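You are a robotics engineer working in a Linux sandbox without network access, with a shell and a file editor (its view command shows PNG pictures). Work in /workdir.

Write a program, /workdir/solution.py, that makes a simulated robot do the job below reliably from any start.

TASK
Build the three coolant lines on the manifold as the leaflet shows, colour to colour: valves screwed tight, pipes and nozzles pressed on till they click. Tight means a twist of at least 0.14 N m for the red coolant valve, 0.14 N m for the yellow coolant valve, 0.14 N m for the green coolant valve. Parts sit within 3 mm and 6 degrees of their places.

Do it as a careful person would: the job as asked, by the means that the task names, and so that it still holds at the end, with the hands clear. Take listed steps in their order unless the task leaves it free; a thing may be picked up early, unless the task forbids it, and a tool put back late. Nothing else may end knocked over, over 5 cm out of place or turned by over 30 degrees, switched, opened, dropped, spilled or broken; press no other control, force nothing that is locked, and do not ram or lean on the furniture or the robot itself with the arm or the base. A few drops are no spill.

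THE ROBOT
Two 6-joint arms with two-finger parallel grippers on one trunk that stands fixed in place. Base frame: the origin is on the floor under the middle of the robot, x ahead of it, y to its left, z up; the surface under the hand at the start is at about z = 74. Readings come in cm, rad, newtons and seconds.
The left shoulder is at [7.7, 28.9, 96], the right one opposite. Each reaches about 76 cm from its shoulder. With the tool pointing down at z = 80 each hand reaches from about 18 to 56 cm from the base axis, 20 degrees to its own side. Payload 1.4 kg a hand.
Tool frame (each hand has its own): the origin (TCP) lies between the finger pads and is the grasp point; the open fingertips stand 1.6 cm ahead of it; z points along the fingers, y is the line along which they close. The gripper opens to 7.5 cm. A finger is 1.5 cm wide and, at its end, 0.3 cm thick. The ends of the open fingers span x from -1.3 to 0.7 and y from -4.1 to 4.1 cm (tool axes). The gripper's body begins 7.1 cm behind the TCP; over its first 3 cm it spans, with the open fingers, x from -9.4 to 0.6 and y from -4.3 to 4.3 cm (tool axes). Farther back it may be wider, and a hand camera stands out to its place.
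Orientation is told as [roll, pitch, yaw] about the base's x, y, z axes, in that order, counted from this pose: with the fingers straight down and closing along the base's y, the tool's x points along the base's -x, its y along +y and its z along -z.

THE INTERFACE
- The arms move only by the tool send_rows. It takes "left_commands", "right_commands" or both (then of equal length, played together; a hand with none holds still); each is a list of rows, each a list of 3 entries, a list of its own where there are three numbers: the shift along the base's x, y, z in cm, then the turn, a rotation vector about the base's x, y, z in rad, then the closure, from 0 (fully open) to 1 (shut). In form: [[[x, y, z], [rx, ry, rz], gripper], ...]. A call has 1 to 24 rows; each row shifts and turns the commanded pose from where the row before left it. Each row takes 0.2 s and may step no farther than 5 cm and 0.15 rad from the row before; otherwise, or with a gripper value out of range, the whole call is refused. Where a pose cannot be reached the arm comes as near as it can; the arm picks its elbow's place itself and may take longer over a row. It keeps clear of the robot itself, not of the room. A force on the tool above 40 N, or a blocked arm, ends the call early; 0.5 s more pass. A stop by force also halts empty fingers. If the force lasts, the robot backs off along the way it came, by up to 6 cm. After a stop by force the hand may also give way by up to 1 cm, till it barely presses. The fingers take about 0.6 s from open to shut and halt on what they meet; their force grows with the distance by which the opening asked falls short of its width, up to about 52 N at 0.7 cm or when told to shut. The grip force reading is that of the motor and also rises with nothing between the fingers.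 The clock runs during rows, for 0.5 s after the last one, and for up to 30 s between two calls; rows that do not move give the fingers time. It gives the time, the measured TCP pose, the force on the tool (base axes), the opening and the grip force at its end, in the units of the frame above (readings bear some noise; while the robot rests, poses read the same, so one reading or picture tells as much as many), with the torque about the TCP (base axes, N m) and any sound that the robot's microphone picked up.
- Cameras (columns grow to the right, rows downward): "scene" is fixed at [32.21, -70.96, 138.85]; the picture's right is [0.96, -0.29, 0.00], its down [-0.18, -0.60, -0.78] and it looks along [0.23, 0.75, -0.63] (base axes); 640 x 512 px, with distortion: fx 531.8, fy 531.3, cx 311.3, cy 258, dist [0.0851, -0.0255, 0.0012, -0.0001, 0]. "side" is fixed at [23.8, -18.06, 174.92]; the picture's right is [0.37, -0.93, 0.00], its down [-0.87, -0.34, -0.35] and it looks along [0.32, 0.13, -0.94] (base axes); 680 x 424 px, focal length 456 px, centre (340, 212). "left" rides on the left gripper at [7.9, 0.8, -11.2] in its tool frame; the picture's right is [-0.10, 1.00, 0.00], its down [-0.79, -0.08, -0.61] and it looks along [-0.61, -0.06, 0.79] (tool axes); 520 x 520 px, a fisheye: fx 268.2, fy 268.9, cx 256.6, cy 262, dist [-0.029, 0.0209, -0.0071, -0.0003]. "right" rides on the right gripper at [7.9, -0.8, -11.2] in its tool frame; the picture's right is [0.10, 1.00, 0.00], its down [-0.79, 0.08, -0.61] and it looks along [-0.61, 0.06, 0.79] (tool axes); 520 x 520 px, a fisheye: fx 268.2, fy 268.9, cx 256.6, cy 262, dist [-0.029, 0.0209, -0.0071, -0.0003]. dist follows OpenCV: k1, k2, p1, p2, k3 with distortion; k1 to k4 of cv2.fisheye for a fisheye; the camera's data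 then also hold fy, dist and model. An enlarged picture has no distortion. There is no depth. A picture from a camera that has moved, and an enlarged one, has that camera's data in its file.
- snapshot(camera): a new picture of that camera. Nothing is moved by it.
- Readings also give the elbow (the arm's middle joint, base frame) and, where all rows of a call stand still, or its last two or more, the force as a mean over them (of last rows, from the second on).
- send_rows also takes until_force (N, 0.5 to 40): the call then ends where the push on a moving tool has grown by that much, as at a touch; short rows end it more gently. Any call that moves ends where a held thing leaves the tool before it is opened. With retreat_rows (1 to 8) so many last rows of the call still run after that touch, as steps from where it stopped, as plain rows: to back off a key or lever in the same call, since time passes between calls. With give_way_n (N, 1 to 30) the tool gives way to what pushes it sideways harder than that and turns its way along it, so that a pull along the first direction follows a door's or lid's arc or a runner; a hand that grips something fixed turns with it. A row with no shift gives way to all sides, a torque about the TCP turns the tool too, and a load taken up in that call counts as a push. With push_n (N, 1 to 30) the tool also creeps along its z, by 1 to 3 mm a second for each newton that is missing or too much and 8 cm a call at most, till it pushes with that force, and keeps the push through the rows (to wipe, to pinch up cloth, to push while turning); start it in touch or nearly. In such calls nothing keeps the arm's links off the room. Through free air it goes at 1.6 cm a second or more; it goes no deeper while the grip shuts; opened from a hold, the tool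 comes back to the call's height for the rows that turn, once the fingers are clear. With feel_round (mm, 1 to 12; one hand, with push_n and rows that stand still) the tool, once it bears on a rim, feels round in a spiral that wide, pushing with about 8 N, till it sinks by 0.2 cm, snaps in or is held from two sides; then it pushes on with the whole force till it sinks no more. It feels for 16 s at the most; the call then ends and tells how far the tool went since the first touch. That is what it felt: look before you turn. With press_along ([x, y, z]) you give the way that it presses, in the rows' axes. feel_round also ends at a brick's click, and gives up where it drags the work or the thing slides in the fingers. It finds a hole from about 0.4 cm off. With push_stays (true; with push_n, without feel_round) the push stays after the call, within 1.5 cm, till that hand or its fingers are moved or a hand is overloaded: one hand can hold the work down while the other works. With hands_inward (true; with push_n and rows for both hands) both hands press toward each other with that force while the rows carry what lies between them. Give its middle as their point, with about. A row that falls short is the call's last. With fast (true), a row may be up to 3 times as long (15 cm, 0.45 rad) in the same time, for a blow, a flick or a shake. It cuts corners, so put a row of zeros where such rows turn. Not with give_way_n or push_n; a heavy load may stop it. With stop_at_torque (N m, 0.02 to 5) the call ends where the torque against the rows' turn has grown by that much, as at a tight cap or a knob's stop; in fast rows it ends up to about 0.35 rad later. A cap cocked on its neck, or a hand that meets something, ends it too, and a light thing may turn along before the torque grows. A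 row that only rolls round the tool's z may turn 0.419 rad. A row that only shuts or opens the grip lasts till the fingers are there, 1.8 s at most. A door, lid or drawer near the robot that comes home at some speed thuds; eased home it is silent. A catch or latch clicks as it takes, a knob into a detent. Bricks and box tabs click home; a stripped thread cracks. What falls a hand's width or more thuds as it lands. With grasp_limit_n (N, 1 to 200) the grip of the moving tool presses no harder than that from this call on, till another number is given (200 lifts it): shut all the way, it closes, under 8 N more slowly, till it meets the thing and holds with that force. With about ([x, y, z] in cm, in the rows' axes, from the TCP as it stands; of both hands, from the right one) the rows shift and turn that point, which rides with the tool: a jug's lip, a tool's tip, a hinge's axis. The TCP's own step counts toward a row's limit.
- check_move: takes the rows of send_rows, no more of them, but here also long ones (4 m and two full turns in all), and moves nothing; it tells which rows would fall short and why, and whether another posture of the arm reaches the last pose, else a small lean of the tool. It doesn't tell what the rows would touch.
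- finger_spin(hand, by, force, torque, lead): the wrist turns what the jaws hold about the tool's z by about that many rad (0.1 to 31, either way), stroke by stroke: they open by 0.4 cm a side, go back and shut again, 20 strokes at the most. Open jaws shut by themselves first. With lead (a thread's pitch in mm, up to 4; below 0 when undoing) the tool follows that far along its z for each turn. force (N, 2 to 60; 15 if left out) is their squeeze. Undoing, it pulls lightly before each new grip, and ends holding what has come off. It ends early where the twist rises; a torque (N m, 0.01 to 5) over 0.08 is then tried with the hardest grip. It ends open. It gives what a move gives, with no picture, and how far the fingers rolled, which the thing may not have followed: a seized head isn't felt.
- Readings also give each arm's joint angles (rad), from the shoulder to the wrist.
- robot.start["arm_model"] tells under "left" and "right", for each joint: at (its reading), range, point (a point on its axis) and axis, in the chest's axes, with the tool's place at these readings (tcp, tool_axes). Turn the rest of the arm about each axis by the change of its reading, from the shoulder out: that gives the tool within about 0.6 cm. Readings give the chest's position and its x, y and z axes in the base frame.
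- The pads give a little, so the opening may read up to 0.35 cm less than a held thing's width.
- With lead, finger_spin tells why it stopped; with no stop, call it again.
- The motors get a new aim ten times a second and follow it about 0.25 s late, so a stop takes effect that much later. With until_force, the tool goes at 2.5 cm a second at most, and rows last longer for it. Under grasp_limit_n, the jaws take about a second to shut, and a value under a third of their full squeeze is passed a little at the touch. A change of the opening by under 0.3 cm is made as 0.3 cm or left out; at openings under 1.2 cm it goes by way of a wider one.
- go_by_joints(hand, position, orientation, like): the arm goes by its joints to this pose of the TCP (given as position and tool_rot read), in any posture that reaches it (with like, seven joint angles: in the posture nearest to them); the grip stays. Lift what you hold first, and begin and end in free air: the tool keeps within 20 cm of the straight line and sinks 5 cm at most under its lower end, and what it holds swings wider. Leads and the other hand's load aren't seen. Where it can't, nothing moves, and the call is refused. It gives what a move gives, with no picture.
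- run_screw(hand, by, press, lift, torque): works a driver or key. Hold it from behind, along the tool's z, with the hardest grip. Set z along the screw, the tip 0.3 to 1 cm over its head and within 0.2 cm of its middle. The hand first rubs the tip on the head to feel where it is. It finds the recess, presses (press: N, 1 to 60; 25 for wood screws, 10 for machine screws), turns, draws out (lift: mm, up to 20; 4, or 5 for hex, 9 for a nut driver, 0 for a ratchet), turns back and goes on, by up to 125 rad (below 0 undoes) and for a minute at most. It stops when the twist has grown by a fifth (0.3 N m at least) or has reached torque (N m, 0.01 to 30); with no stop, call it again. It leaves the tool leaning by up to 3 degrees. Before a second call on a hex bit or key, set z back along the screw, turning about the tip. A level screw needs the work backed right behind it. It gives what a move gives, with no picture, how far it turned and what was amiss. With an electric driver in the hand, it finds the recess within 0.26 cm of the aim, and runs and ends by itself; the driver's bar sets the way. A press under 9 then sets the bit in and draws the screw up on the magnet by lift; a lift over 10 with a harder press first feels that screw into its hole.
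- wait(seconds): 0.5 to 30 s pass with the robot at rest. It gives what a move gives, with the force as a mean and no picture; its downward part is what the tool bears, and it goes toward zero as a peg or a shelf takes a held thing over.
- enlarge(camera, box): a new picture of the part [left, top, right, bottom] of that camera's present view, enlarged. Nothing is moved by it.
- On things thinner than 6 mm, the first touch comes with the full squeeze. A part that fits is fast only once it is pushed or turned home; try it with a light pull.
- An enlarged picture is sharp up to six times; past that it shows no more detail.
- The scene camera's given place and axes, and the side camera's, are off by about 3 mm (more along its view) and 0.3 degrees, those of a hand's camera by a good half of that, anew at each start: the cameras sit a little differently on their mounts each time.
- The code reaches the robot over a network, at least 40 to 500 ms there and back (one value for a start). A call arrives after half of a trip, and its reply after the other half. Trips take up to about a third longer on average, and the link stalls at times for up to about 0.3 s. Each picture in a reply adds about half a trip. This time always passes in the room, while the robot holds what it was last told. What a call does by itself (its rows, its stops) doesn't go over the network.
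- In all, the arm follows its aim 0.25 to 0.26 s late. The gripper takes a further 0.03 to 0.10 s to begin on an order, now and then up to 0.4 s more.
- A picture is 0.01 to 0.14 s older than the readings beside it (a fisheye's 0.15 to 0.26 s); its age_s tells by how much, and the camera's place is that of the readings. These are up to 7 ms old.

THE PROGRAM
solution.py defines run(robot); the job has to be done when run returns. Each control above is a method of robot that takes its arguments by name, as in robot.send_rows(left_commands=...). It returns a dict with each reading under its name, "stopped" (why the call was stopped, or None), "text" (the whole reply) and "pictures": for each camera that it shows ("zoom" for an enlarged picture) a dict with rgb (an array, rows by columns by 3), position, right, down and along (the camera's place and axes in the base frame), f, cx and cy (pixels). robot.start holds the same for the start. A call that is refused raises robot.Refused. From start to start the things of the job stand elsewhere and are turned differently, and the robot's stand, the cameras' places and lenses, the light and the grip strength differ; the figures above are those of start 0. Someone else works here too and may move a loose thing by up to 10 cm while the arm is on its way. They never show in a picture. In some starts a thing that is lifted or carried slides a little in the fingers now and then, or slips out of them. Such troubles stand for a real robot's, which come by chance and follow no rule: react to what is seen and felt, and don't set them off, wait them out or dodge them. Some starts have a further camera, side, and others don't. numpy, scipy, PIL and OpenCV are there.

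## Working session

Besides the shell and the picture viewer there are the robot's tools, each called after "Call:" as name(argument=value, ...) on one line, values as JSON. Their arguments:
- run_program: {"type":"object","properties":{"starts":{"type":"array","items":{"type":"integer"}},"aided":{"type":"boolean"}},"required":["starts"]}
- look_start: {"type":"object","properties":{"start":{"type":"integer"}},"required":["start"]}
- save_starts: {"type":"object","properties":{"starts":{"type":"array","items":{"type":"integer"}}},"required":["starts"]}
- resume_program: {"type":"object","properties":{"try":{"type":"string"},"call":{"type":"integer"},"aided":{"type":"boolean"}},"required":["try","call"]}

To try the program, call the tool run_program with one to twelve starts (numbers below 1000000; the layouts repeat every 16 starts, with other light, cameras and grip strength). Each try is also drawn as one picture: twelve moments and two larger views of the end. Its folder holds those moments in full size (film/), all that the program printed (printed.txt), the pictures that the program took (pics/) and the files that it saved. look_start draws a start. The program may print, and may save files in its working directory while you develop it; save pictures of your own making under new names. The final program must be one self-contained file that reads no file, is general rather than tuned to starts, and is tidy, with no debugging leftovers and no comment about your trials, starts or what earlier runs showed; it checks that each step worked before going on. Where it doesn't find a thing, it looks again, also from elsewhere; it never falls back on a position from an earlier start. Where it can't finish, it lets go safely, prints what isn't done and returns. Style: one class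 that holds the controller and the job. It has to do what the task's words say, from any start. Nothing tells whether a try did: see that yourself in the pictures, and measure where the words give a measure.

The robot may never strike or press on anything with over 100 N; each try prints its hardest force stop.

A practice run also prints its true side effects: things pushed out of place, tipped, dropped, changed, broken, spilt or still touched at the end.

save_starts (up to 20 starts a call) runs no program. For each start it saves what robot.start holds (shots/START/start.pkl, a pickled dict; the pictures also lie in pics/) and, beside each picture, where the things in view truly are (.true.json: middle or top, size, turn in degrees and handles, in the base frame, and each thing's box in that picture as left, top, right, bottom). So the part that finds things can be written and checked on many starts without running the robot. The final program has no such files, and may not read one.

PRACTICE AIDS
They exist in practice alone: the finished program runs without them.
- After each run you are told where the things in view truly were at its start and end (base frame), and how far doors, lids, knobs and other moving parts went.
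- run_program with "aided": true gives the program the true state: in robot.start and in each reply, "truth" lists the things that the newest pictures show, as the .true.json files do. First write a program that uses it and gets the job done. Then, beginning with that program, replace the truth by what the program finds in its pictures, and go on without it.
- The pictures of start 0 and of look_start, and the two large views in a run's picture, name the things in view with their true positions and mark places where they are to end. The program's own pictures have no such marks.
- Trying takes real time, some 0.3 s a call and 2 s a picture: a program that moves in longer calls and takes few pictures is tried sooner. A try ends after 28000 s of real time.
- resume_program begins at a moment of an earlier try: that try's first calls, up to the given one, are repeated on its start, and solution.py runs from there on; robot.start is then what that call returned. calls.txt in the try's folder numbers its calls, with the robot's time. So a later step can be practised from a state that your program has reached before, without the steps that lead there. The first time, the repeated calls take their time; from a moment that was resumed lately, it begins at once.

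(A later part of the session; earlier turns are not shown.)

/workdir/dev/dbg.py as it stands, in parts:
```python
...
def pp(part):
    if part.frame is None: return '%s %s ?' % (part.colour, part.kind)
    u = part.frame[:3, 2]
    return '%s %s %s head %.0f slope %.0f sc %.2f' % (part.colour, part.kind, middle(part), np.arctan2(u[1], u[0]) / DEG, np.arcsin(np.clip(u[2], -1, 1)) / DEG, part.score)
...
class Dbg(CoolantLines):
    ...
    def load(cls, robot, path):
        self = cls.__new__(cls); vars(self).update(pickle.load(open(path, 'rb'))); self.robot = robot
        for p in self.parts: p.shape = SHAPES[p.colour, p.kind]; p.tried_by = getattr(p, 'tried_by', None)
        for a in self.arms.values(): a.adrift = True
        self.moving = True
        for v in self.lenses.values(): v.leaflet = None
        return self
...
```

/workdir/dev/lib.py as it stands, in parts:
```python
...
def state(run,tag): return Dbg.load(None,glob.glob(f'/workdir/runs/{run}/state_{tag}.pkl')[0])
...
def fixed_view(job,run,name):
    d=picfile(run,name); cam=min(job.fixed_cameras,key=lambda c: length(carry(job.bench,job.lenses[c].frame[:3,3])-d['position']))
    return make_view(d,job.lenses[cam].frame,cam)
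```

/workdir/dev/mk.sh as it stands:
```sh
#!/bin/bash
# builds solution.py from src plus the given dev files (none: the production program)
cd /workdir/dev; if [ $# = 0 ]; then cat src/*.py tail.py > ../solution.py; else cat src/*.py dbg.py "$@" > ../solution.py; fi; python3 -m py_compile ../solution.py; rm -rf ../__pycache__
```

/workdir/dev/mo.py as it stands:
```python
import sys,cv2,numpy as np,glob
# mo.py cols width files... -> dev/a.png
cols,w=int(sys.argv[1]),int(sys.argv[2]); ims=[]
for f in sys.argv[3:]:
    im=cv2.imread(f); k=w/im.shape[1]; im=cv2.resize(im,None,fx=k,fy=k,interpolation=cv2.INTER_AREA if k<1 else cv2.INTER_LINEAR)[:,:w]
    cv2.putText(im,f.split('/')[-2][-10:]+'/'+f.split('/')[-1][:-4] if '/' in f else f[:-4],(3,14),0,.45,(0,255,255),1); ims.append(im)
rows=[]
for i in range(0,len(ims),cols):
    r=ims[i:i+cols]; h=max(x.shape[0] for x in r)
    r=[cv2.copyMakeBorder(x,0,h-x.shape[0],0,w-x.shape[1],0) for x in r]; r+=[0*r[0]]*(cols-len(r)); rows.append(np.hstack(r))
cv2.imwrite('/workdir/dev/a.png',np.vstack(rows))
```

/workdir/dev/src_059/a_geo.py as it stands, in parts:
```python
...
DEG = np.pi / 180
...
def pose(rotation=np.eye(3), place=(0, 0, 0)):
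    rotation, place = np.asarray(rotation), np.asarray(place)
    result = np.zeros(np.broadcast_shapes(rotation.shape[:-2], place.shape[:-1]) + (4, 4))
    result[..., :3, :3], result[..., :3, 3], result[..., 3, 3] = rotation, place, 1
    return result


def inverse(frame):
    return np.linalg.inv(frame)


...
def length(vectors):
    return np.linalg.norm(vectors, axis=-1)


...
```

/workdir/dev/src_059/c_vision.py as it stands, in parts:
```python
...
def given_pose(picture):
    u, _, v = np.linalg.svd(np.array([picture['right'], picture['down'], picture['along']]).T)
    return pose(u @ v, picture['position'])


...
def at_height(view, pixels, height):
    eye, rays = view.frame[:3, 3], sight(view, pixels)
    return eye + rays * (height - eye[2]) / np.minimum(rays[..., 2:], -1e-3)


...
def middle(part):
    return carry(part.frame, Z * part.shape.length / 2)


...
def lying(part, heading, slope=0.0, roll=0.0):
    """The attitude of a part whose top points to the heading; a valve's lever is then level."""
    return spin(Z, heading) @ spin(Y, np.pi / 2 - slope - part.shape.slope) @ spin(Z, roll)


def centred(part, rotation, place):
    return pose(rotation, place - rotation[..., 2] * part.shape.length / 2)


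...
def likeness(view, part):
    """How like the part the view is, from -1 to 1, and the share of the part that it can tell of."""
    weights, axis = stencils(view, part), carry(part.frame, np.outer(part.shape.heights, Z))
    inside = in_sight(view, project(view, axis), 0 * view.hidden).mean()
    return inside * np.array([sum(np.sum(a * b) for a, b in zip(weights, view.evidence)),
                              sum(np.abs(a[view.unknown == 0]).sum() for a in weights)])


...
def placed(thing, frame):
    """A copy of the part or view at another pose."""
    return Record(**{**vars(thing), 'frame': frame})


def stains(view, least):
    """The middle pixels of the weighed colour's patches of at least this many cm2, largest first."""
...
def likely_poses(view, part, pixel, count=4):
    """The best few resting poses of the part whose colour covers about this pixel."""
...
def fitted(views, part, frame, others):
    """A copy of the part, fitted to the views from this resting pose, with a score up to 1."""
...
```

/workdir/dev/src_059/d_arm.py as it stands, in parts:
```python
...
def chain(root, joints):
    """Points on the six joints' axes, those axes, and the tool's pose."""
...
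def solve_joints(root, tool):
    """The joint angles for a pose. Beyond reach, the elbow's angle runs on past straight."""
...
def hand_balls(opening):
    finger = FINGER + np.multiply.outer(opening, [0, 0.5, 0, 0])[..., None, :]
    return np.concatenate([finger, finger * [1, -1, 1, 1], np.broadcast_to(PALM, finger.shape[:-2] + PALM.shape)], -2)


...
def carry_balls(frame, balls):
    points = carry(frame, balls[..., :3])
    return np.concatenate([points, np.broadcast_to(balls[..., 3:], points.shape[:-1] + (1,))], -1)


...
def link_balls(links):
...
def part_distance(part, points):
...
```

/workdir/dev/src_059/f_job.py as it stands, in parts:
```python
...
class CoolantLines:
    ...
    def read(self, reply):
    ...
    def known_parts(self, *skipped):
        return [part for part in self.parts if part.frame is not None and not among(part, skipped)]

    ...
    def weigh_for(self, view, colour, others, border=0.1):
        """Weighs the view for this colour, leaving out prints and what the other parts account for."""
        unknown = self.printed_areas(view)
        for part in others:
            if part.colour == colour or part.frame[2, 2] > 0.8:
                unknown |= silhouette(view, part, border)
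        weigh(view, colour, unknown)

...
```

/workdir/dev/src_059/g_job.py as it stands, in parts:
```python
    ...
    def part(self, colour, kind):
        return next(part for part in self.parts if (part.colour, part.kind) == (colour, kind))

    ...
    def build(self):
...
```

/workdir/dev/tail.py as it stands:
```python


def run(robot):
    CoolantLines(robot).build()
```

View /workdir/dev/a.png

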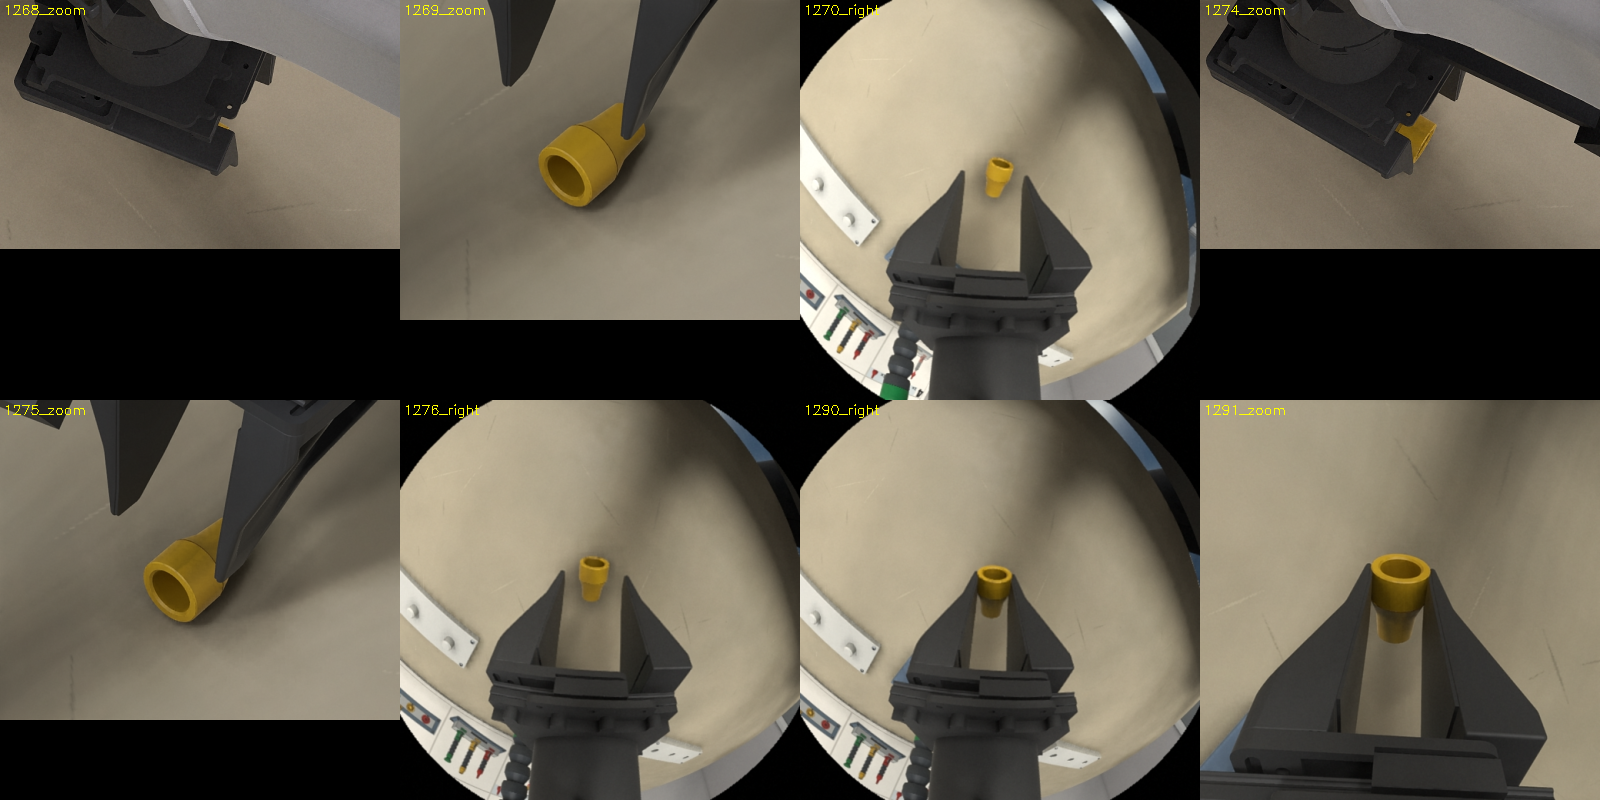

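```bash
cd /workdir/dev; cat lib.py; cat > t31.py <<'EOF'
exec(open('/workdir/dev/lib.py').read())
import json
job = state('055_start214', '20'); arm = job.arms['right']
D = '/workdir/runs/059_start229/pics/'
def joints(n):
    j = json.load(open(D + n + '_right.json')); cam = given_pose(j)
    return solve_joints(arm.base, cam @ inverse(arm.mount))
p = job.part('green', 'nozzle'); p.frame = pose(place=[50, -15, 92.7 - 1.9])
q = {n: joints(n) for n in ('1256', '1270', '1276', '1290', '1298')}
def gaps(j):
    L = chain(arm.base, j); lb = link_balls(L); hb = carry_balls(L.tool, hand_balls(3.0))
    g = part_distance(p, lb[:, :3]) - lb[:, 3]; h = part_distance(p, hb[:, :3]) - hb[:, 3]
    c = middle(p)
    g = length(lb[:, :3] - c) - lb[:, 3] - 1.8; h = length(hb[:, :3] - c) - hb[:, 3] - 1.8
    return 'link %d %.1f hand %s %.1f' % (g.argmin(), g.min(), hand_balls(3.0)[h.argmin()], h.min()), L.tool[:3, 3]
for n, j in q.items(): print(n, np.rint(j / DEG), gaps(j))
for a, b in (('1256', '1270'), ('1290', '1298')):
    print(a, b)
    for j in np.linspace(q[a], q[b], 11): print('  ', gaps(j))
EOF
python3 t31.py
```

```text
import glob,pickle,json,sys,time,os
os.makedirs('/tmp/w',exist_ok=True); open('/tmp/w/all.py','w').write(''.join(open(f).read() for f in sorted(glob.glob('/workdir/dev/src/*.py')))); exec(compile(open('/tmp/w/all.py').read(),'/tmp/w/all.py','exec'))
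os.makedirs('/tmp/w',exist_ok=True); _cwd=os.getcwd(); os.chdir('/tmp/w'); exec(compile(open('/workdir/dev/dbg.py').read(),'dbg','exec')); LOG=sys.stdout
def truth(s):
    T={}
    for f in glob.glob(f'/workdir/shots/{s%16}/pics/*.true.json'):
        for t in json.load(open(f))['things']:
            n=t['name'].split(); key=({'short':'red','long':'yellow','medium':'green'}.get(n[0],n[0]),n[-1]); T[key]=t
    return T
def true_bench(s):
    t=truth(s)['yellow','pipe']; R=spin(Z,(t['yaw']+90)*DEG); return pose(R,np.r_[t['centre'][:2],74]-R@[2.5,-19.9,0])
def state(run,tag): return Dbg.load(None,glob.glob(f'/workdir/runs/{run}/state_{tag}.pkl')[0])
def picfile(run,name):
    d=json.load(open(f'/workdir/runs/{run}/pics/{name}.json')); d['rgb']=cv2.imread(f'/workdir/runs/{run}/pics/{name}.png')[:,:,::-1].copy(); return d
def fixed_view(job,run,name):
    d=picfile(run,name); cam=min(job.fixed_cameras,key=lambda c: length(carry(job.bench,job.lenses[c].frame[:3,3])-d['position']))
    return make_view(d,job.lenses[cam].frame,cam)Traceback (most recent call last):
  File "/workdir/dev/t31.py", line 3, in <module>
    job = state('055_start214', '20'); arm = job.arms['right']
  File "<string>", line 12, in state
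IndexError: list index out of range
```

```bash
cd /workdir/dev; ls ../runs/055_start214/*.pkl | tail -2; sed -i "s/state('055_start214', '20')/state('055_start214', '01')/" t31.py; python3 t31.py
```

```text
../runs/055_start214/state_17.pkl
../runs/055_start214/state_18.pkl
1256 [ 14.   3. 156. -60. -11.  -1.] ('link 9 17.5 hand [-0.15 -1.65  1.45  0.15] 2.9', array([ 44.43, -17.31,  93.33]))
1270 [ 24.  36.  99.  57.   3. -20.] ('link 10 0.5 hand [-8.2 -3.2 -8.3  1.5] 4.7', array([ 34.33, -19.92,  81.58]))
1276 [ 24.  39. 100.  53.   1. -12.] ('link 10 -0.7 hand [ -4.4   0.  -16.6   3.5] 4.2', array([ 34.24, -19.07,  79.14]))
1290 [ 23.  39.  99.  56.   2. -12.] ('link 10 -0.6 hand [ -4.4   0.  -16.6   3.5] 4.3', array([ 33.62, -19.54,  79.86]))
1298 [ 35.  12. 139. -58.  22.   1.] ('link 9 15.9 hand [ 0.33 -1.87 -0.7   0.37] 5.3', array([48.19, -7.87, 98.01]))
1256 1270
   ('link 9 17.5 hand [-0.15 -1.65  1.45  0.15] 2.9', array([ 44.43, -17.31,  93.33]))
   ('link 9 14.9 hand [-0.15 -1.65  1.45  0.15] 2.9', array([ 45.17, -16.93,  90.23]))
   ('link 9 12.6 hand [-3.02 -2.08 -2.4   0.58] 3.7', array([ 45.32, -16.68,  87.36]))
   ('link 10 10.1 hand [-7.17 -2.53 -5.4   1.03] 2.8', array([ 44.93, -16.6 ,  84.84]))
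   ('link 10 7.8 hand [-8.25 -2.65 -6.3   1.15] 1.6', array([ 44.07, -16.69,  82.73]))
   ('link 10 5.7 hand [-8.25 -2.65 -6.3   1.15] 1.3', array([ 42.84, -16.93,  81.1 ]))
   ('link 10 3.9 hand [-8.2 -3.2 -8.3  1.5] 1.6', array([ 41.32, -17.33,  80.03]))
   ('link 10 2.4 hand [-8.2 -3.2 -8.3  1.5] 2.1', array([ 39.6 , -17.86,  79.52]))
   ('link 10 1.4 hand [-8.2 -3.2 -8.3  1.5] 2.9', array([ 37.8 , -18.49,  79.62]))
   ('link 10 0.7 hand [-8.2 -3.2 -8.3  1.5] 3.8', array([ 36.01, -19.19,  80.31]))
   ('link 10 0.5 hand [-8.2 -3.2 -8.3  1.5] 4.7', array([ 34.33, -19.92,  81.58]))
1290 1298
   ('link 10 -0.6 hand [ -4.4   0.  -16.6   3.5] 4.3', array([ 33.62, -19.54,  79.86]))
   ('link 10 0.2 hand [ -4.4   0.  -14.    3.5] 4.5', array([ 36.1 , -18.28,  78.83]))
   ('link 10 1.4 hand [-8.2 -3.2 -8.3  1.5] 3.1', array([ 38.66, -16.87,  78.5 ]))
   ('link 10 2.8 hand [-8.2 -3.2 -8.3  1.5] 1.5', array([ 41.15, -15.34,  78.89]))
   ('link 10 4.5 hand [-8.2 -3.2 -8.3  1.5] 0.6', array([ 43.46, -13.78,  80.  ]))
   ('link 10 6.4 hand [-8.2 -3.2 -8.3  1.5] 0.9', array([ 45.47, -12.25,  81.78]))
   ('link 9 8.1 hand [-5.46 -2.53 -5.4   1.03] 1.6', array([ 47.08, -10.84,  84.18]))
   ('link 9 9.8 hand [-3.87 -2.23 -3.4   0.73] 2.0', array([48.21, -9.62, 87.11]))
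   ('link 9 11.7 hand [-0.93 -2.08 -2.4   0.58] 2.4', array([48.79, -8.68, 90.47]))
   ('link 9 13.8 hand [ 0.33 -1.87 -0.7   0.37] 3.2', array([48.79, -8.07, 94.15]))
   ('link 9 15.9 hand [ 0.33 -1.87 -0.7   0.37] 5.3', array([48.19, -7.87, 98.01]))
```

View /workdir/runs/059_start226/film.png

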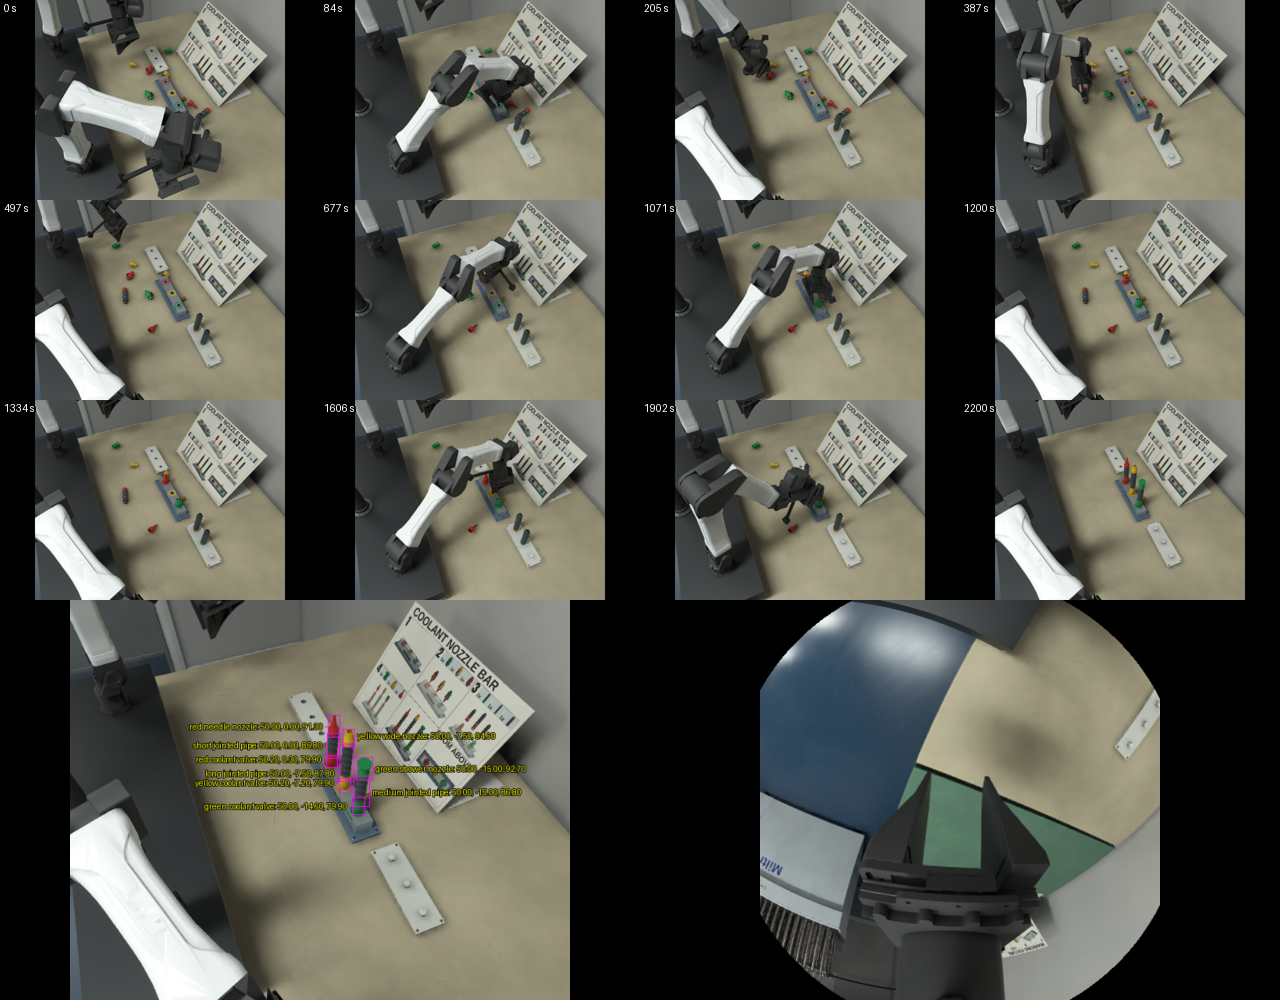

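```bash
cd /workdir/runs; grep -v "snapshot$\|enlarge$\|wait$\|go_by_joints$\|send_rows$" 059_start225/calls.txt | head; cat 059_start225/printed.txt; cat 059_start226/printed.txt; ls 059_start226/pics | grep "scene.png" | sort -n | tr '\n' ' '
```

```text
The red nozzle: it can not be gripped as it lies.
The green nozzle: the fingers missed it.
The yellow nozzle: it can not be gripped as it lies.
The yellow valve: it is no longer where it was seen.
The yellow nozzle: no hand can get at it.
The yellow valve: no hand can get at it.
The yellow nozzle: no hand can get at it.
The yellow valve: no hand can get at it.
The yellow valve: no hand can get at it.
The yellow valve: it is no longer where it was seen.
The yellow valve: no hand can get at it.
The yellow valve: it can not be gripped as it lies.
000_scene.png 002_scene.png 013_scene.png 041_scene.png 105_scene.png 128_scene.png 170_scene.png 172_scene.png 174_scene.png 176_scene.png 178_scene.png 206_scene.png 236_scene.png 290_scene.png 292_scene.png 336_scene.png 338_scene.png 384_scene.png 386_scene.png 392_scene.png 394_scene.png 396_scene.png 398_scene.png 605_scene.png 756_scene.png 763_scene.png 785_scene.png 795_scene.png 819_scene.png 853_scene.png 869_scene.png 893_scene.png 935_scene.png 1115_scene.png 1178_scene.png 1249_scene.png 1320_scene.png 1382_scene.png 1452_scene.png 
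```

```bash
cd /workdir/runs/059_start226/pics; ls | grep png | sort -n | awk -F_ '($1>100 && $1<240) || ($1>380 && $1<400) || ($1>750 && $1<900)' | sed 's/.png//; s/_zoom/z/' | tr '\n' ' '; echo; grep -n "PICK\|DRAG\|RAKE\|TROUBLE" ../../055_start210/log.txt | grep "yellow valve" | cut -c1-220
```

```text
101z 102z 103z 104z 105_scene 106z 107z 108z 109z 115_left 116z 117z 118z 119z 120z 122z 123z 124z 125z 126_side 128_scene 136z 137z 138_left 139z 142z 143z 144_left 146z 156_left 157z 158z 159z 169_side 170_scene 171_side 172_scene 173_side 174_scene 175_side 176_scene 177_side 178_scene 185z 186z 188_left 189z 196z 197z 198_left 199z 205_side 206_scene 215z 216z 217_right 218z 221z 222z 223_right 224z 231_side 232z 233z 234z 235z 236_scene 237z 238z 239z 383_side 384_scene 385_side 386_scene 391_side 392_scene 393_side 394_scene 395_side 396_scene 397_side 398_scene 751z 752z 755_side 756_scene 762_side 763_scene 771z 772z 773_right 774z 780_side 781z 782z 783z 784z 785_scene 786z 787z 788z 789z 790_side 791z 792z 793z 794z 795_scene 796z 797z 798z 799z 804_left 805z 806z 807z 808z 809z 810z 811z 812z 813z 818_side 819_scene 826z 827z 828_left 829z 832z 833z 834_left 835z 848z 849z 850_left 851z 852_side 853_scene 860z 861z 862_left 863z 868_side 869_scene 877z 878z 879_right 880z 886z 887z 888_right 889z 890_side 891z 892z 893_scene 
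36: 160.8 PICK yellow valve [ 3.07 13.81  1.74] head 78 slope -20 sc 0.84 left cost 2.2 open 4.8 w 3.0 foot [-2.95  0.35  0.82] slant -80 lean 30 q [-21.  72.  43.  63.  32.  82.]
219: 905.8 PICK yellow valve [-27.06  -3.04   1.53] head 90 slope -0 sc 0.58 right cost 1.4 open 5.0 w 3.2 foot [ 2.76 -0.42  2.35] slant 52 lean 38 q [ 65.  57.  91.  66.  13. -21.]
```

```bash
cd /workdir/runs/059_start226/pics; ls | grep png | sort -n | awk -F_ '($1>20 && $1<101) || ($1>230 && $1<385)' | sed 's/.png//; s/_zoom/z/' | tr '\n' ' '; python3 /workdir/dev/mo.py 4 400 101_zoom.png 102_zoom.png 103_zoom.png 104_zoom.png 115_left.png 116_zoom.png 117_zoom.png 118_zoom.png 771_zoom.png 772_zoom.png 773_right.png 774_zoom.png 826_zoom.png 827_zoom.png 828_left.png 829_zoom.png
```

```text
021z 022z 023z 024z 026z 027z 028z 029z 031z 032z 034z 035z 036z 037z 039z 040z 041_scene 042z 043z 044z 045z 053_right 061_right 067_right 078_left 085_left 091_left 097_side 098z 100z 231_side 232z 233z 234z 235z 236_scene 237z 238z 239z 240z 248z 249z 250_right 251z 254z 255z 256_right 257z 270_right 271z 272z 273z 283_side 284z 285z 286z 287z 288z 289z 290_scene 291_side 292_scene 299z 300z 301_right 302z 305z 306z 307_right 308z 322_right 323z 324z 325z 335_side 336_scene 337_side 338_scene 348z 349z 350_left 351z 354z 355z 356_left 357z 370_left 371z 372z 373z 383_side 384_scene 
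```

View /workdir/dev/a.png

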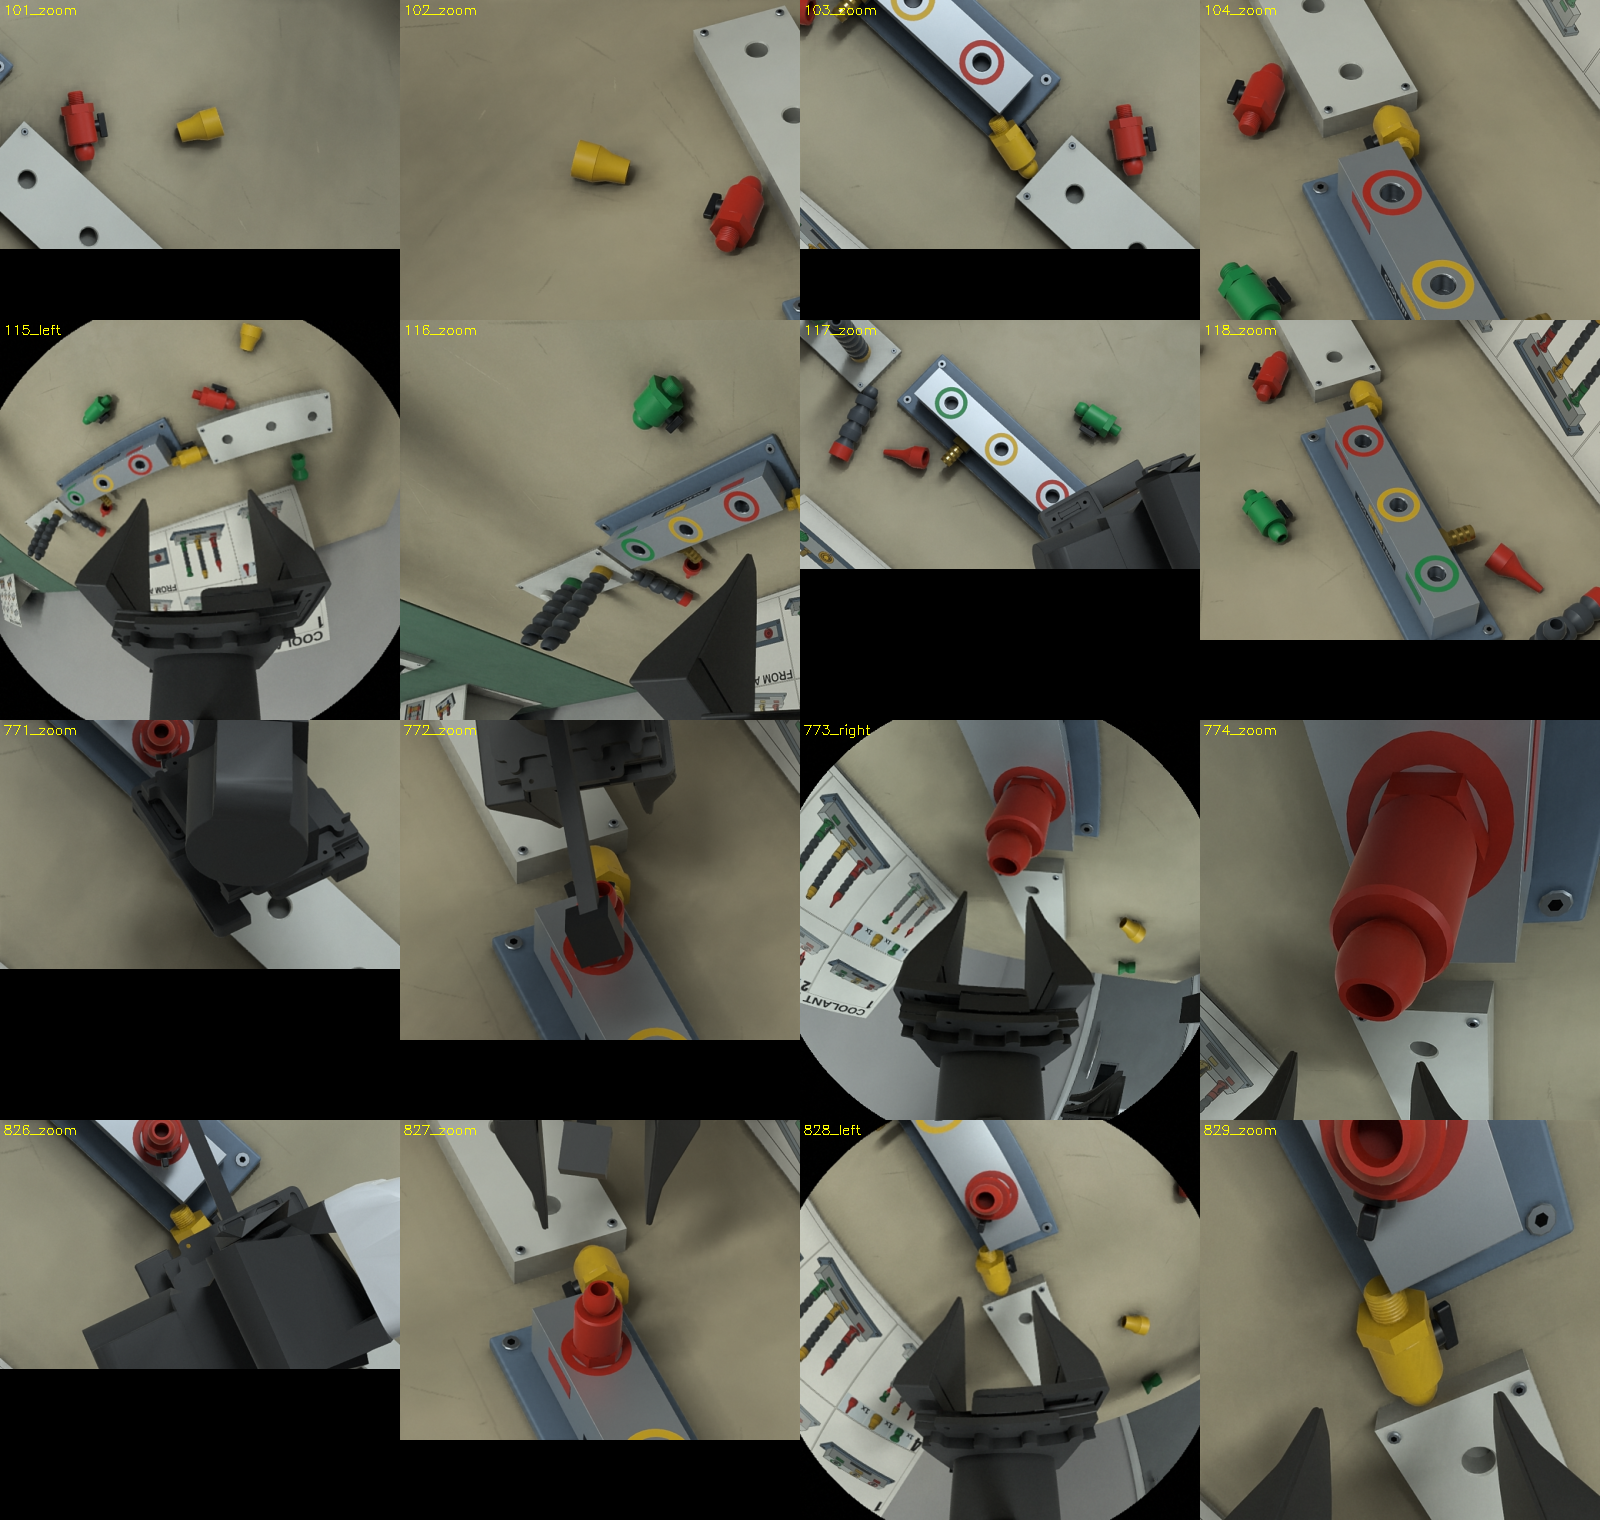

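```bash
cd /workdir/dev; cat > x40.py <<'EOF'
class V(Dbg):
    def mount(self, part): raise SystemExit
@guarded
def run(robot):
    try: V(robot).build()
    except SystemExit: pass
EOF
./mk.sh x40.py
```

```text
(no output)
```

Call:
run_program(starts=[226])

```text
start 226: the program ran to its end; ended at 453 s after 336 calls; force stops 0; side effects: none; picture: runs/060_start226/film.png
truly, at the start (base frame, cm): red coolant valve middle [46.0, 13.0, 75.2], turned 141.0 degrees; short jointed pipe middle [58.6, -22.0, 75.2], turned -162.0 degrees; red needle nozzle middle [57.5, -15.4, 74.9], turned -58.0 degrees; yellow coolant valve middle [52.7, 6.3, 75.6], turned 133.0 degrees; long jointed pipe middle [52.5, -27.4, 81.1], turned -90.0 degrees; yellow wide nozzle middle [39.7, 20.0, 75.1], turned -32.0 degrees; green coolant valve middle [40.3, -2.2, 75.2], turned 10.0 degrees; medium jointed pipe middle [52.5, -34.0, 80.1], turned -90.0 degrees; green shower nozzle middle [61.2, 22.4, 75.4], turned 179.0 degrees
truly, at the end (base frame, cm): red coolant valve middle [26.3, 10.7, 75.2], turned 0.0 degrees; short jointed pipe middle [29.2, -1.6, 75.2], turned 152.0 degrees; red needle nozzle middle [28.4, -49.7, 74.9], turned -127.0 degrees; yellow coolant valve middle [28.5, -13.7, 75.2], turned 118.0 degrees; long jointed pipe middle [52.5, -27.4, 81.1], turned -90.0 degrees; yellow wide nozzle middle [39.7, 20.0, 75.1], turned -32.0 degrees; green coolant valve middle [40.3, -2.2, 75.2], turned 10.0 degrees; medium jointed pipe middle [52.5, -34.0, 80.1], turned -90.0 degrees; green shower nozzle middle [34.5, 38.1, 75.4], turned 113.0 degrees
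```

```bash
cd /workdir/runs/060_start226; grep -v "measure\|settle\|shut\|grip " log.txt | cut -c1-260 | head -70
```

```text
  14.1 upright ['green pipe [  2.48 -26.49   6.16] head 162 slope 90 sc 0.82', 'yellow pipe [  2.49 -19.83   7.02] head 97 slope 89 sc 0.74']
  14.1 recognise ['side', 'scene'] red ['valve', 'pipe', 'nozzle'] [-3.63 20.22  1.5 ] ['red valve [-3.7  20.3   1.25] head 51 slope 2 sc 0.88'] 5.5s
  14.1 recognise ['side', 'scene'] red ['pipe', 'nozzle'] [ 7.05 -7.23  1.5 ] ['red nozzle [ 7.51 -7.85  1.11] head -58 slope -14 sc 0.89'] 2.3s
  14.1 recognise ['side', 'scene'] red ['pipe'] [ 12.05 -13.32   1.5 ] ['red pipe [  8.56 -14.4    1.31] head -162 slope -1 sc 0.83'] 1.3s
  14.1 recognise ['side', 'scene'] yellow ['valve', 'nozzle'] [ 2.95 13.68  1.5 ] ['yellow nozzle [ 3.26 14.86  1.54] head 74 slope -32 sc 0.71'] 7.6s
  14.1 recognise ['side', 'scene'] yellow ['valve'] [-10.3   27.41   1.5 ] [] 2.2s
  14.1 recognise ['side', 'scene'] green ['valve', 'nozzle'] [-9.99  5.17  1.5 ] ['green valve [-10.     5.25   1.27] head -80 slope 1 sc 0.89'] 3.9s
  14.1 recognise ['side'] green ['nozzle'] [-10.12 -60.41   1.5 ] [] 0.1s
  14.1 recognise ['side', 'scene'] green ['nozzle'] [11.33 29.85  1.5 ] ['green nozzle [11.24 29.97  1.49] head -0 slope 5 sc 0.93'] 1.2s
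  14.1 recognise ['scene', 'side'] yellow ['valve'] [-10.53  27.15   1.5 ] [] 1.8s
 131.6 recognise ['side', 'scene'] yellow ['valve'] [-10.29  27.41   1.5 ] [] 1.6s
 131.6 recognise ['side', 'scene'] yellow ['valve'] [ 2.52 11.81  1.5 ] ['yellow nozzle [ 3.23 14.78  1.58] head 74 slope -33 sc 0.68'] 3.9s
 131.6 recognise ['scene', 'side'] yellow ['valve'] [-10.52  27.15   1.5 ] [] 1.7s
 153.1 recognise ['left', 'side', 'scene'] yellow ['valve'] [-10.35  27.42   1.5 ] ['yellow valve [-10.24  26.87   1.69] head -70 slope 31 sc 0.58'] 2.4s
 153.1 SAVED 01 at call 101
 153.1 STEP 1 handy_pick yellow valve [-10.24  26.87   1.69] head -70 slope 31 sc 0.58 cpu 53
 153.1 STEP 2 handy_pick red valve [-3.7  20.3   1.25] head 51 slope 2 sc 0.88 cpu 55
 153.1 PICK red valve [-3.7  20.3   1.25] head 51 slope 2 sc 0.88 left cost 1.5 open 5.0 w 3.2 foot [ 1.5  -0.44  0.7 ] slant 90 lean 2 q [-19.  53.  79.  50.   1. -68.]
 173.8 check_place [-0.04 -0.05  0.01] red valve [-3.74 20.25  1.26] head 51 slope 1 sc 0.88
 173.8 replan left cost 1.4 open 5.0 w 3.2 foot [ 1.5  -0.44  0.7 ] slant 90 lean 1 q [-18.  53.  79.  50.   2. -67.]
 179.3 check_place [ 0.   -0.04  0.02] red valve [-3.73 20.21  1.28] head 51 slope 0 sc 0.89
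 179.3 replan left cost 1.4 open 5.0 w 3.2 foot [ 1.5  -0.44  0.7 ] slant 90 lean 0 q [-18.  53.  79.  50.   2. -67.]
 196.0 picked 3.28
 211.5 PUT red valve [-24.17  18.08   1.19] head -90 slope -0 sc 0.89
 212.8 SAVED 03 at call 147
 212.8 STEP 3 handy_pick green valve [-10.     5.25   1.27] head -80 slope 1 sc 0.89 cpu 62
 212.8 STEP 4 handy_pick yellow pipe [  2.49 -19.83   7.02] head 97 slope 89 sc 0.74 cpu 64
 212.8 STEP 5 handy_pick green pipe [  2.48 -26.49   6.16] head 162 slope 90 sc 0.82 cpu 66
 212.8 STEP 6 handy_pick yellow nozzle [ 3.23 14.78  1.58] head 74 slope -33 sc 0.68 cpu 68
 212.8 PICK yellow nozzle [ 3.23 14.78  1.58] head 74 slope -33 sc 0.68 left cost 1.6 open 4.2 w 2.4 foot [-0.79 -0.    0.16] slant -100 lean 26 q [-23.  59.  67.  41.  23.  78.]
 234.5 recognise ['left', 'side', 'scene'] yellow ['nozzle'] [ 3.23 14.78  1.58] ['yellow nozzle [ 3.2  13.92  1.51] head -85 slope 14 sc 0.66'] 1.2s
 234.5 check_place [-0.05 -0.2   0.29] yellow nozzle [ 3.18 14.57  1.87] head 76 slope -34 sc 0.68
 234.5 replan left cost 1.1 open 4.2 w 2.4 foot [-0.8 -0.   0.3] slant -90 lean 34 q [-19.  72.  40.  66.  36.  85.]
 241.1 recognise ['left', 'side', 'scene'] yellow ['nozzle'] [ 3.18 14.57  1.87] ['yellow nozzle [ 3.23 13.56  1.73] head -91 slope 11 sc 0.65'] 1.5s
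 241.1 check_place [ 0.14  0.21 -0.15] yellow nozzle [ 3.32 14.78  1.72] head 78 slope -35 sc 0.63
 241.1 replan left cost 0.7 open 4.2 w 2.4 foot [-0.8 -0.   0.3] slant -90 lean 35 q [-19.  71.  44.  62.  37.  83.]
 259.1 picked 3.02
 276.4 PUT yellow nozzle [-21.    -5.86   1.15] head 30 slope -12 sc 0.63
 277.7 SAVED 07 at call 201
 277.7 STEP 7 handy_pick red pipe [  8.56 -14.4    1.31] head -162 slope -1 sc 0.83 cpu 79
 277.7 PICK red pipe [  8.56 -14.4    1.31] head -162 slope -1 sc 0.83 right cost 1.5 open 4.1 w 2.3 foot [-4.56 -0.    2.36] slant -70 lean 21 q [  8.  59.  67.  32.  -5. -10.]
 303.7 check_place [ 0.04  0.03 -0.12] red pipe [  8.6  -14.37   1.19] head -162 slope -2 sc 0.80
 303.7 replan right cost 1.7 open 4.1 w 2.3 foot [-4.78  0.    1.89] slant -80 lean 12 q [  8.  71.  43.  55.  -3. -10.]
 308.9 check_place [ 0.12  0.05 -0.13] red pipe [  8.73 -14.32   1.06] head -162 slope -3 sc 0.84
 308.9 replan right cost 1.6 open 4.1 w 2.3 foot [-4.78  0.    1.89] slant -80 lean 13 q [  8.  71.  43.  54.  -3. -10.]
 325.0 picked 2.2
 341.3 PUT red pipe [-21.03   6.02   1.31] head -120 slope 0 sc 0.84
 342.5 SAVED 08 at call 249
 342.5 STEP 8 handy_pick red nozzle [ 7.51 -7.85  1.11] head -58 slope -14 sc 0.89 cpu 88
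 342.5 PICK red nozzle [ 7.51 -7.85  1.11] head -58 slope -14 sc 0.89 right cost 2.0 open 4.2 w 2.4 foot [0.61 0.   0.19] slant 130 lean 26 q [21. 70. 44. 61. 24. 78.]
 360.0 check_place [ 0.09 -0.08 -0.12] red nozzle [ 7.6  -7.94  0.99] head -58 slope -13 sc 0.89
 360.0 replan right cost 2.0 open 4.2 w 2.4 foot [ 0.61 -0.    0.19] slant 130 lean 27 q [21. 70. 44. 60. 24. 77.]
 365.7 check_place [-0.05 -0.    0.02] red nozzle [ 7.55 -7.94  1.02] head -58 slope -13 sc 0.60
 365.7 replan right cost 2.0 open 4.2 w 2.4 foot [ 0.61 -0.    0.19] slant 130 lean 27 q [21. 70. 45. 60. 24. 78.]
 380.1 picked 2.27
 397.1 PUT red nozzle [-21.4  -41.93   0.88] head -60 slope -15 sc 0.60
 398.4 SAVED 09 at call 290
 398.4 STEP 9 handy_pick green nozzle [11.24 29.97  1.49] head -0 slope 5 sc 0.93 cpu 97
 398.4 PICK green nozzle [11.24 29.97  1.49] head -0 slope 5 sc 0.93 left cost 1.3 open 4.7 w 2.9 foot [ 2.26  0.   -0.12] slant 110 lean 25 q [-7. 67. 51. 39. -1. -5.]
 417.1 check_place [-0.04  0.01  0.06] green nozzle [11.2  29.98  1.55] head -0 slope 5 sc 0.93
 417.1 replan left cost 1.3 open 4.7 w 2.9 foot [ 2.26 -0.   -0.12] slant 110 lean 25 q [-7. 68. 50. 40. -1. -5.]
 422.0 check_place [-0.   -0.01 -0.02] green nozzle [11.2  29.97  1.53] head -0 slope 6 sc 0.94
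 422.0 replan left cost 1.3 open 4.7 w 2.9 foot [ 2.26 -0.   -0.12] slant 110 lean 26 q [-7. 68. 50. 39. -1. -5.]
 437.1 picked 2.83
 450.4 PUT green nozzle [-15.12  45.01   1.46] head 15 slope 5 sc 0.94
 451.6 SAVED 10 at call 336
 451.6 STEP 10 mount red valve [-24.17  18.08   1.19] head -90 slope -0 sc 0.89 cpu 103
```

```bash
cd /workdir/dev; ls ../runs/060_start226/*yellow.jpg | head; ls ../runs/060_start226/pics | grep png | sort -n | head -45 | tr '\n' ' '; cat > t32.py <<'EOF'
exec(open('/workdir/dev/lib.py').read())
run = '060_start226'; job = state(run, '01')
views = []
for n in sys.argv[1:]:
    v = fixed_view(job, run, n); v.leaflet = job.leaflet; views.append(v)
ys = [job.part('yellow', k) for k in ('valve', 'nozzle')]
for p in ys: p.frame = None
others = job.known_parts()
for v in views: job.weigh_for(v, 'yellow', others)
for v in views:
    for px in stains(v, 0.5):
        print(v.camera, at_height(v, px, 1.5))
        for p in ys:
            for f in likely_poses(v, p, px):
                t = fitted(views, p, f, others)
                print('   ', pp(placed(p, f)), '->', pp(t), 'share %.2f' % t.share, [likeness(w, t) for w in views])
p = ys[0]; t = fitted(views, p, centred(p, lying(p, 78 * DEG, -20 * DEG), np.array([3.07, 13.81, 1.74])), others); print('true', pp(t), t.share, [likeness(w, t) for w in views])
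EOF
```

```text
../runs/060_start226/v0014_007_side_yellow.jpg
../runs/060_start226/v0014_008_scene_yellow.jpg
../runs/060_start226/v0014_009_side_yellow.jpg
../runs/060_start226/v0014_010_scene_yellow.jpg
../runs/060_start226/v0014_016_scene_yellow.jpg
../runs/060_start226/v0014_017_side_yellow.jpg
../runs/060_start226/v0131_024_side_yellow.jpg
../runs/060_start226/v0131_025_scene_yellow.jpg
../runs/060_start226/v0131_026_side_yellow.jpg
../runs/060_start226/v0131_027_scene_yellow.jpg
000_left.png 000_right.png 000_scene.png 000_side.png 001_side.png 002_scene.png 012_side.png 013_scene.png 014_zoom.png 015_zoom.png 016_side.png 017_zoom.png 018_zoom.png 019_zoom.png 021_zoom.png 022_zoom.png 023_zoom.png 024_zoom.png 026_zoom.png 027_zoom.png 028_zoom.png 029_zoom.png 031_zoom.png 032_zoom.png 034_zoom.png 035_zoom.png 036_zoom.png 037_zoom.png 039_zoom.png 040_zoom.png 041_scene.png 042_zoom.png 043_zoom.png 044_zoom.png 045_zoom.png 053_right.png 061_right.png 067_right.png 078_left.png 085_left.png 091_left.png 097_side.png 098_zoom.png 099_zoom.png 100_zoom.png 
```

```bash
cd /workdir/dev; python3 t32.py 028_zoom 029_zoom; python3 mo.py 2 700 ../runs/060_start226/v0014_007_side_yellow.jpg ../runs/060_start226/v0014_008_scene_yellow.jpg
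```

```text
side [ 3.04 13.85  1.5 ]
    yellow valve [ 3.06 13.85  1.75] head 75 slope -16 sc 0.58 -> yellow valve [ 3.1  13.83  1.81] head 77 slope -21 sc 0.76 share 0.30 [array([0., 0.]), array([0.87, 1.  ])]
    yellow valve [ 3.06 13.85  1.75] head 75 slope 16 sc 0.58 -> yellow valve [ 3.05 13.81  1.71] head 76 slope 17 sc 0.67 share 0.34 [array([0., 0.]), array([0.75, 1.  ])]
    yellow valve [ 3.05 13.67  1.75] head -105 slope -16 sc 0.58 -> yellow valve [ 2.95 13.54  1.74] head -103 slope -33 sc 0.63 share 0.42 [array([0., 0.]), array([0.69, 1.  ])]
    yellow valve [ 3.05 13.67  1.75] head -105 slope 16 sc 0.58 -> yellow valve [ 3.11 13.78  1.75] head -103 slope -1 sc 0.73 share 0.55 [array([0., 0.]), array([0.77, 1.  ])]
    yellow nozzle [ 3.25 14.72  1.43] head 75 slope -28 sc 0.68 -> yellow nozzle [ 3.23 14.75  1.43] head 74 slope -30 sc 0.68 share 0.43 [array([0., 0.]), array([0.74, 1.  ])]
    yellow nozzle [ 3.25 14.72  1.43] head 75 slope 4 sc 0.68 -> yellow nozzle [ 3.29 14.97  1.44] head 73 slope 2 sc 0.68 share 0.53 [array([0., 0.]), array([0.73, 1.  ])]
    yellow nozzle [ 2.83 12.98  1.43] head -105 slope -28 sc 0.68 -> yellow nozzle [ 2.76 12.81  1.46] head -102 slope -33 sc 0.64 share 0.42 [array([0., 0.]), array([0.7, 1. ])]
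    yellow nozzle [ 2.74 12.9   1.43] head -105 slope 4 sc 0.68 -> yellow nozzle [ 2.66 12.74  1.43] head -104 slope 1 sc 0.60 share 0.39 [array([0., 0.]), array([0.66, 1.  ])]
true yellow valve [ 3.01 13.83  1.83] head 80 slope -21 sc 0.66 0.3684210526315789 [array([0., 0.]), array([0.74, 1.  ])]
```

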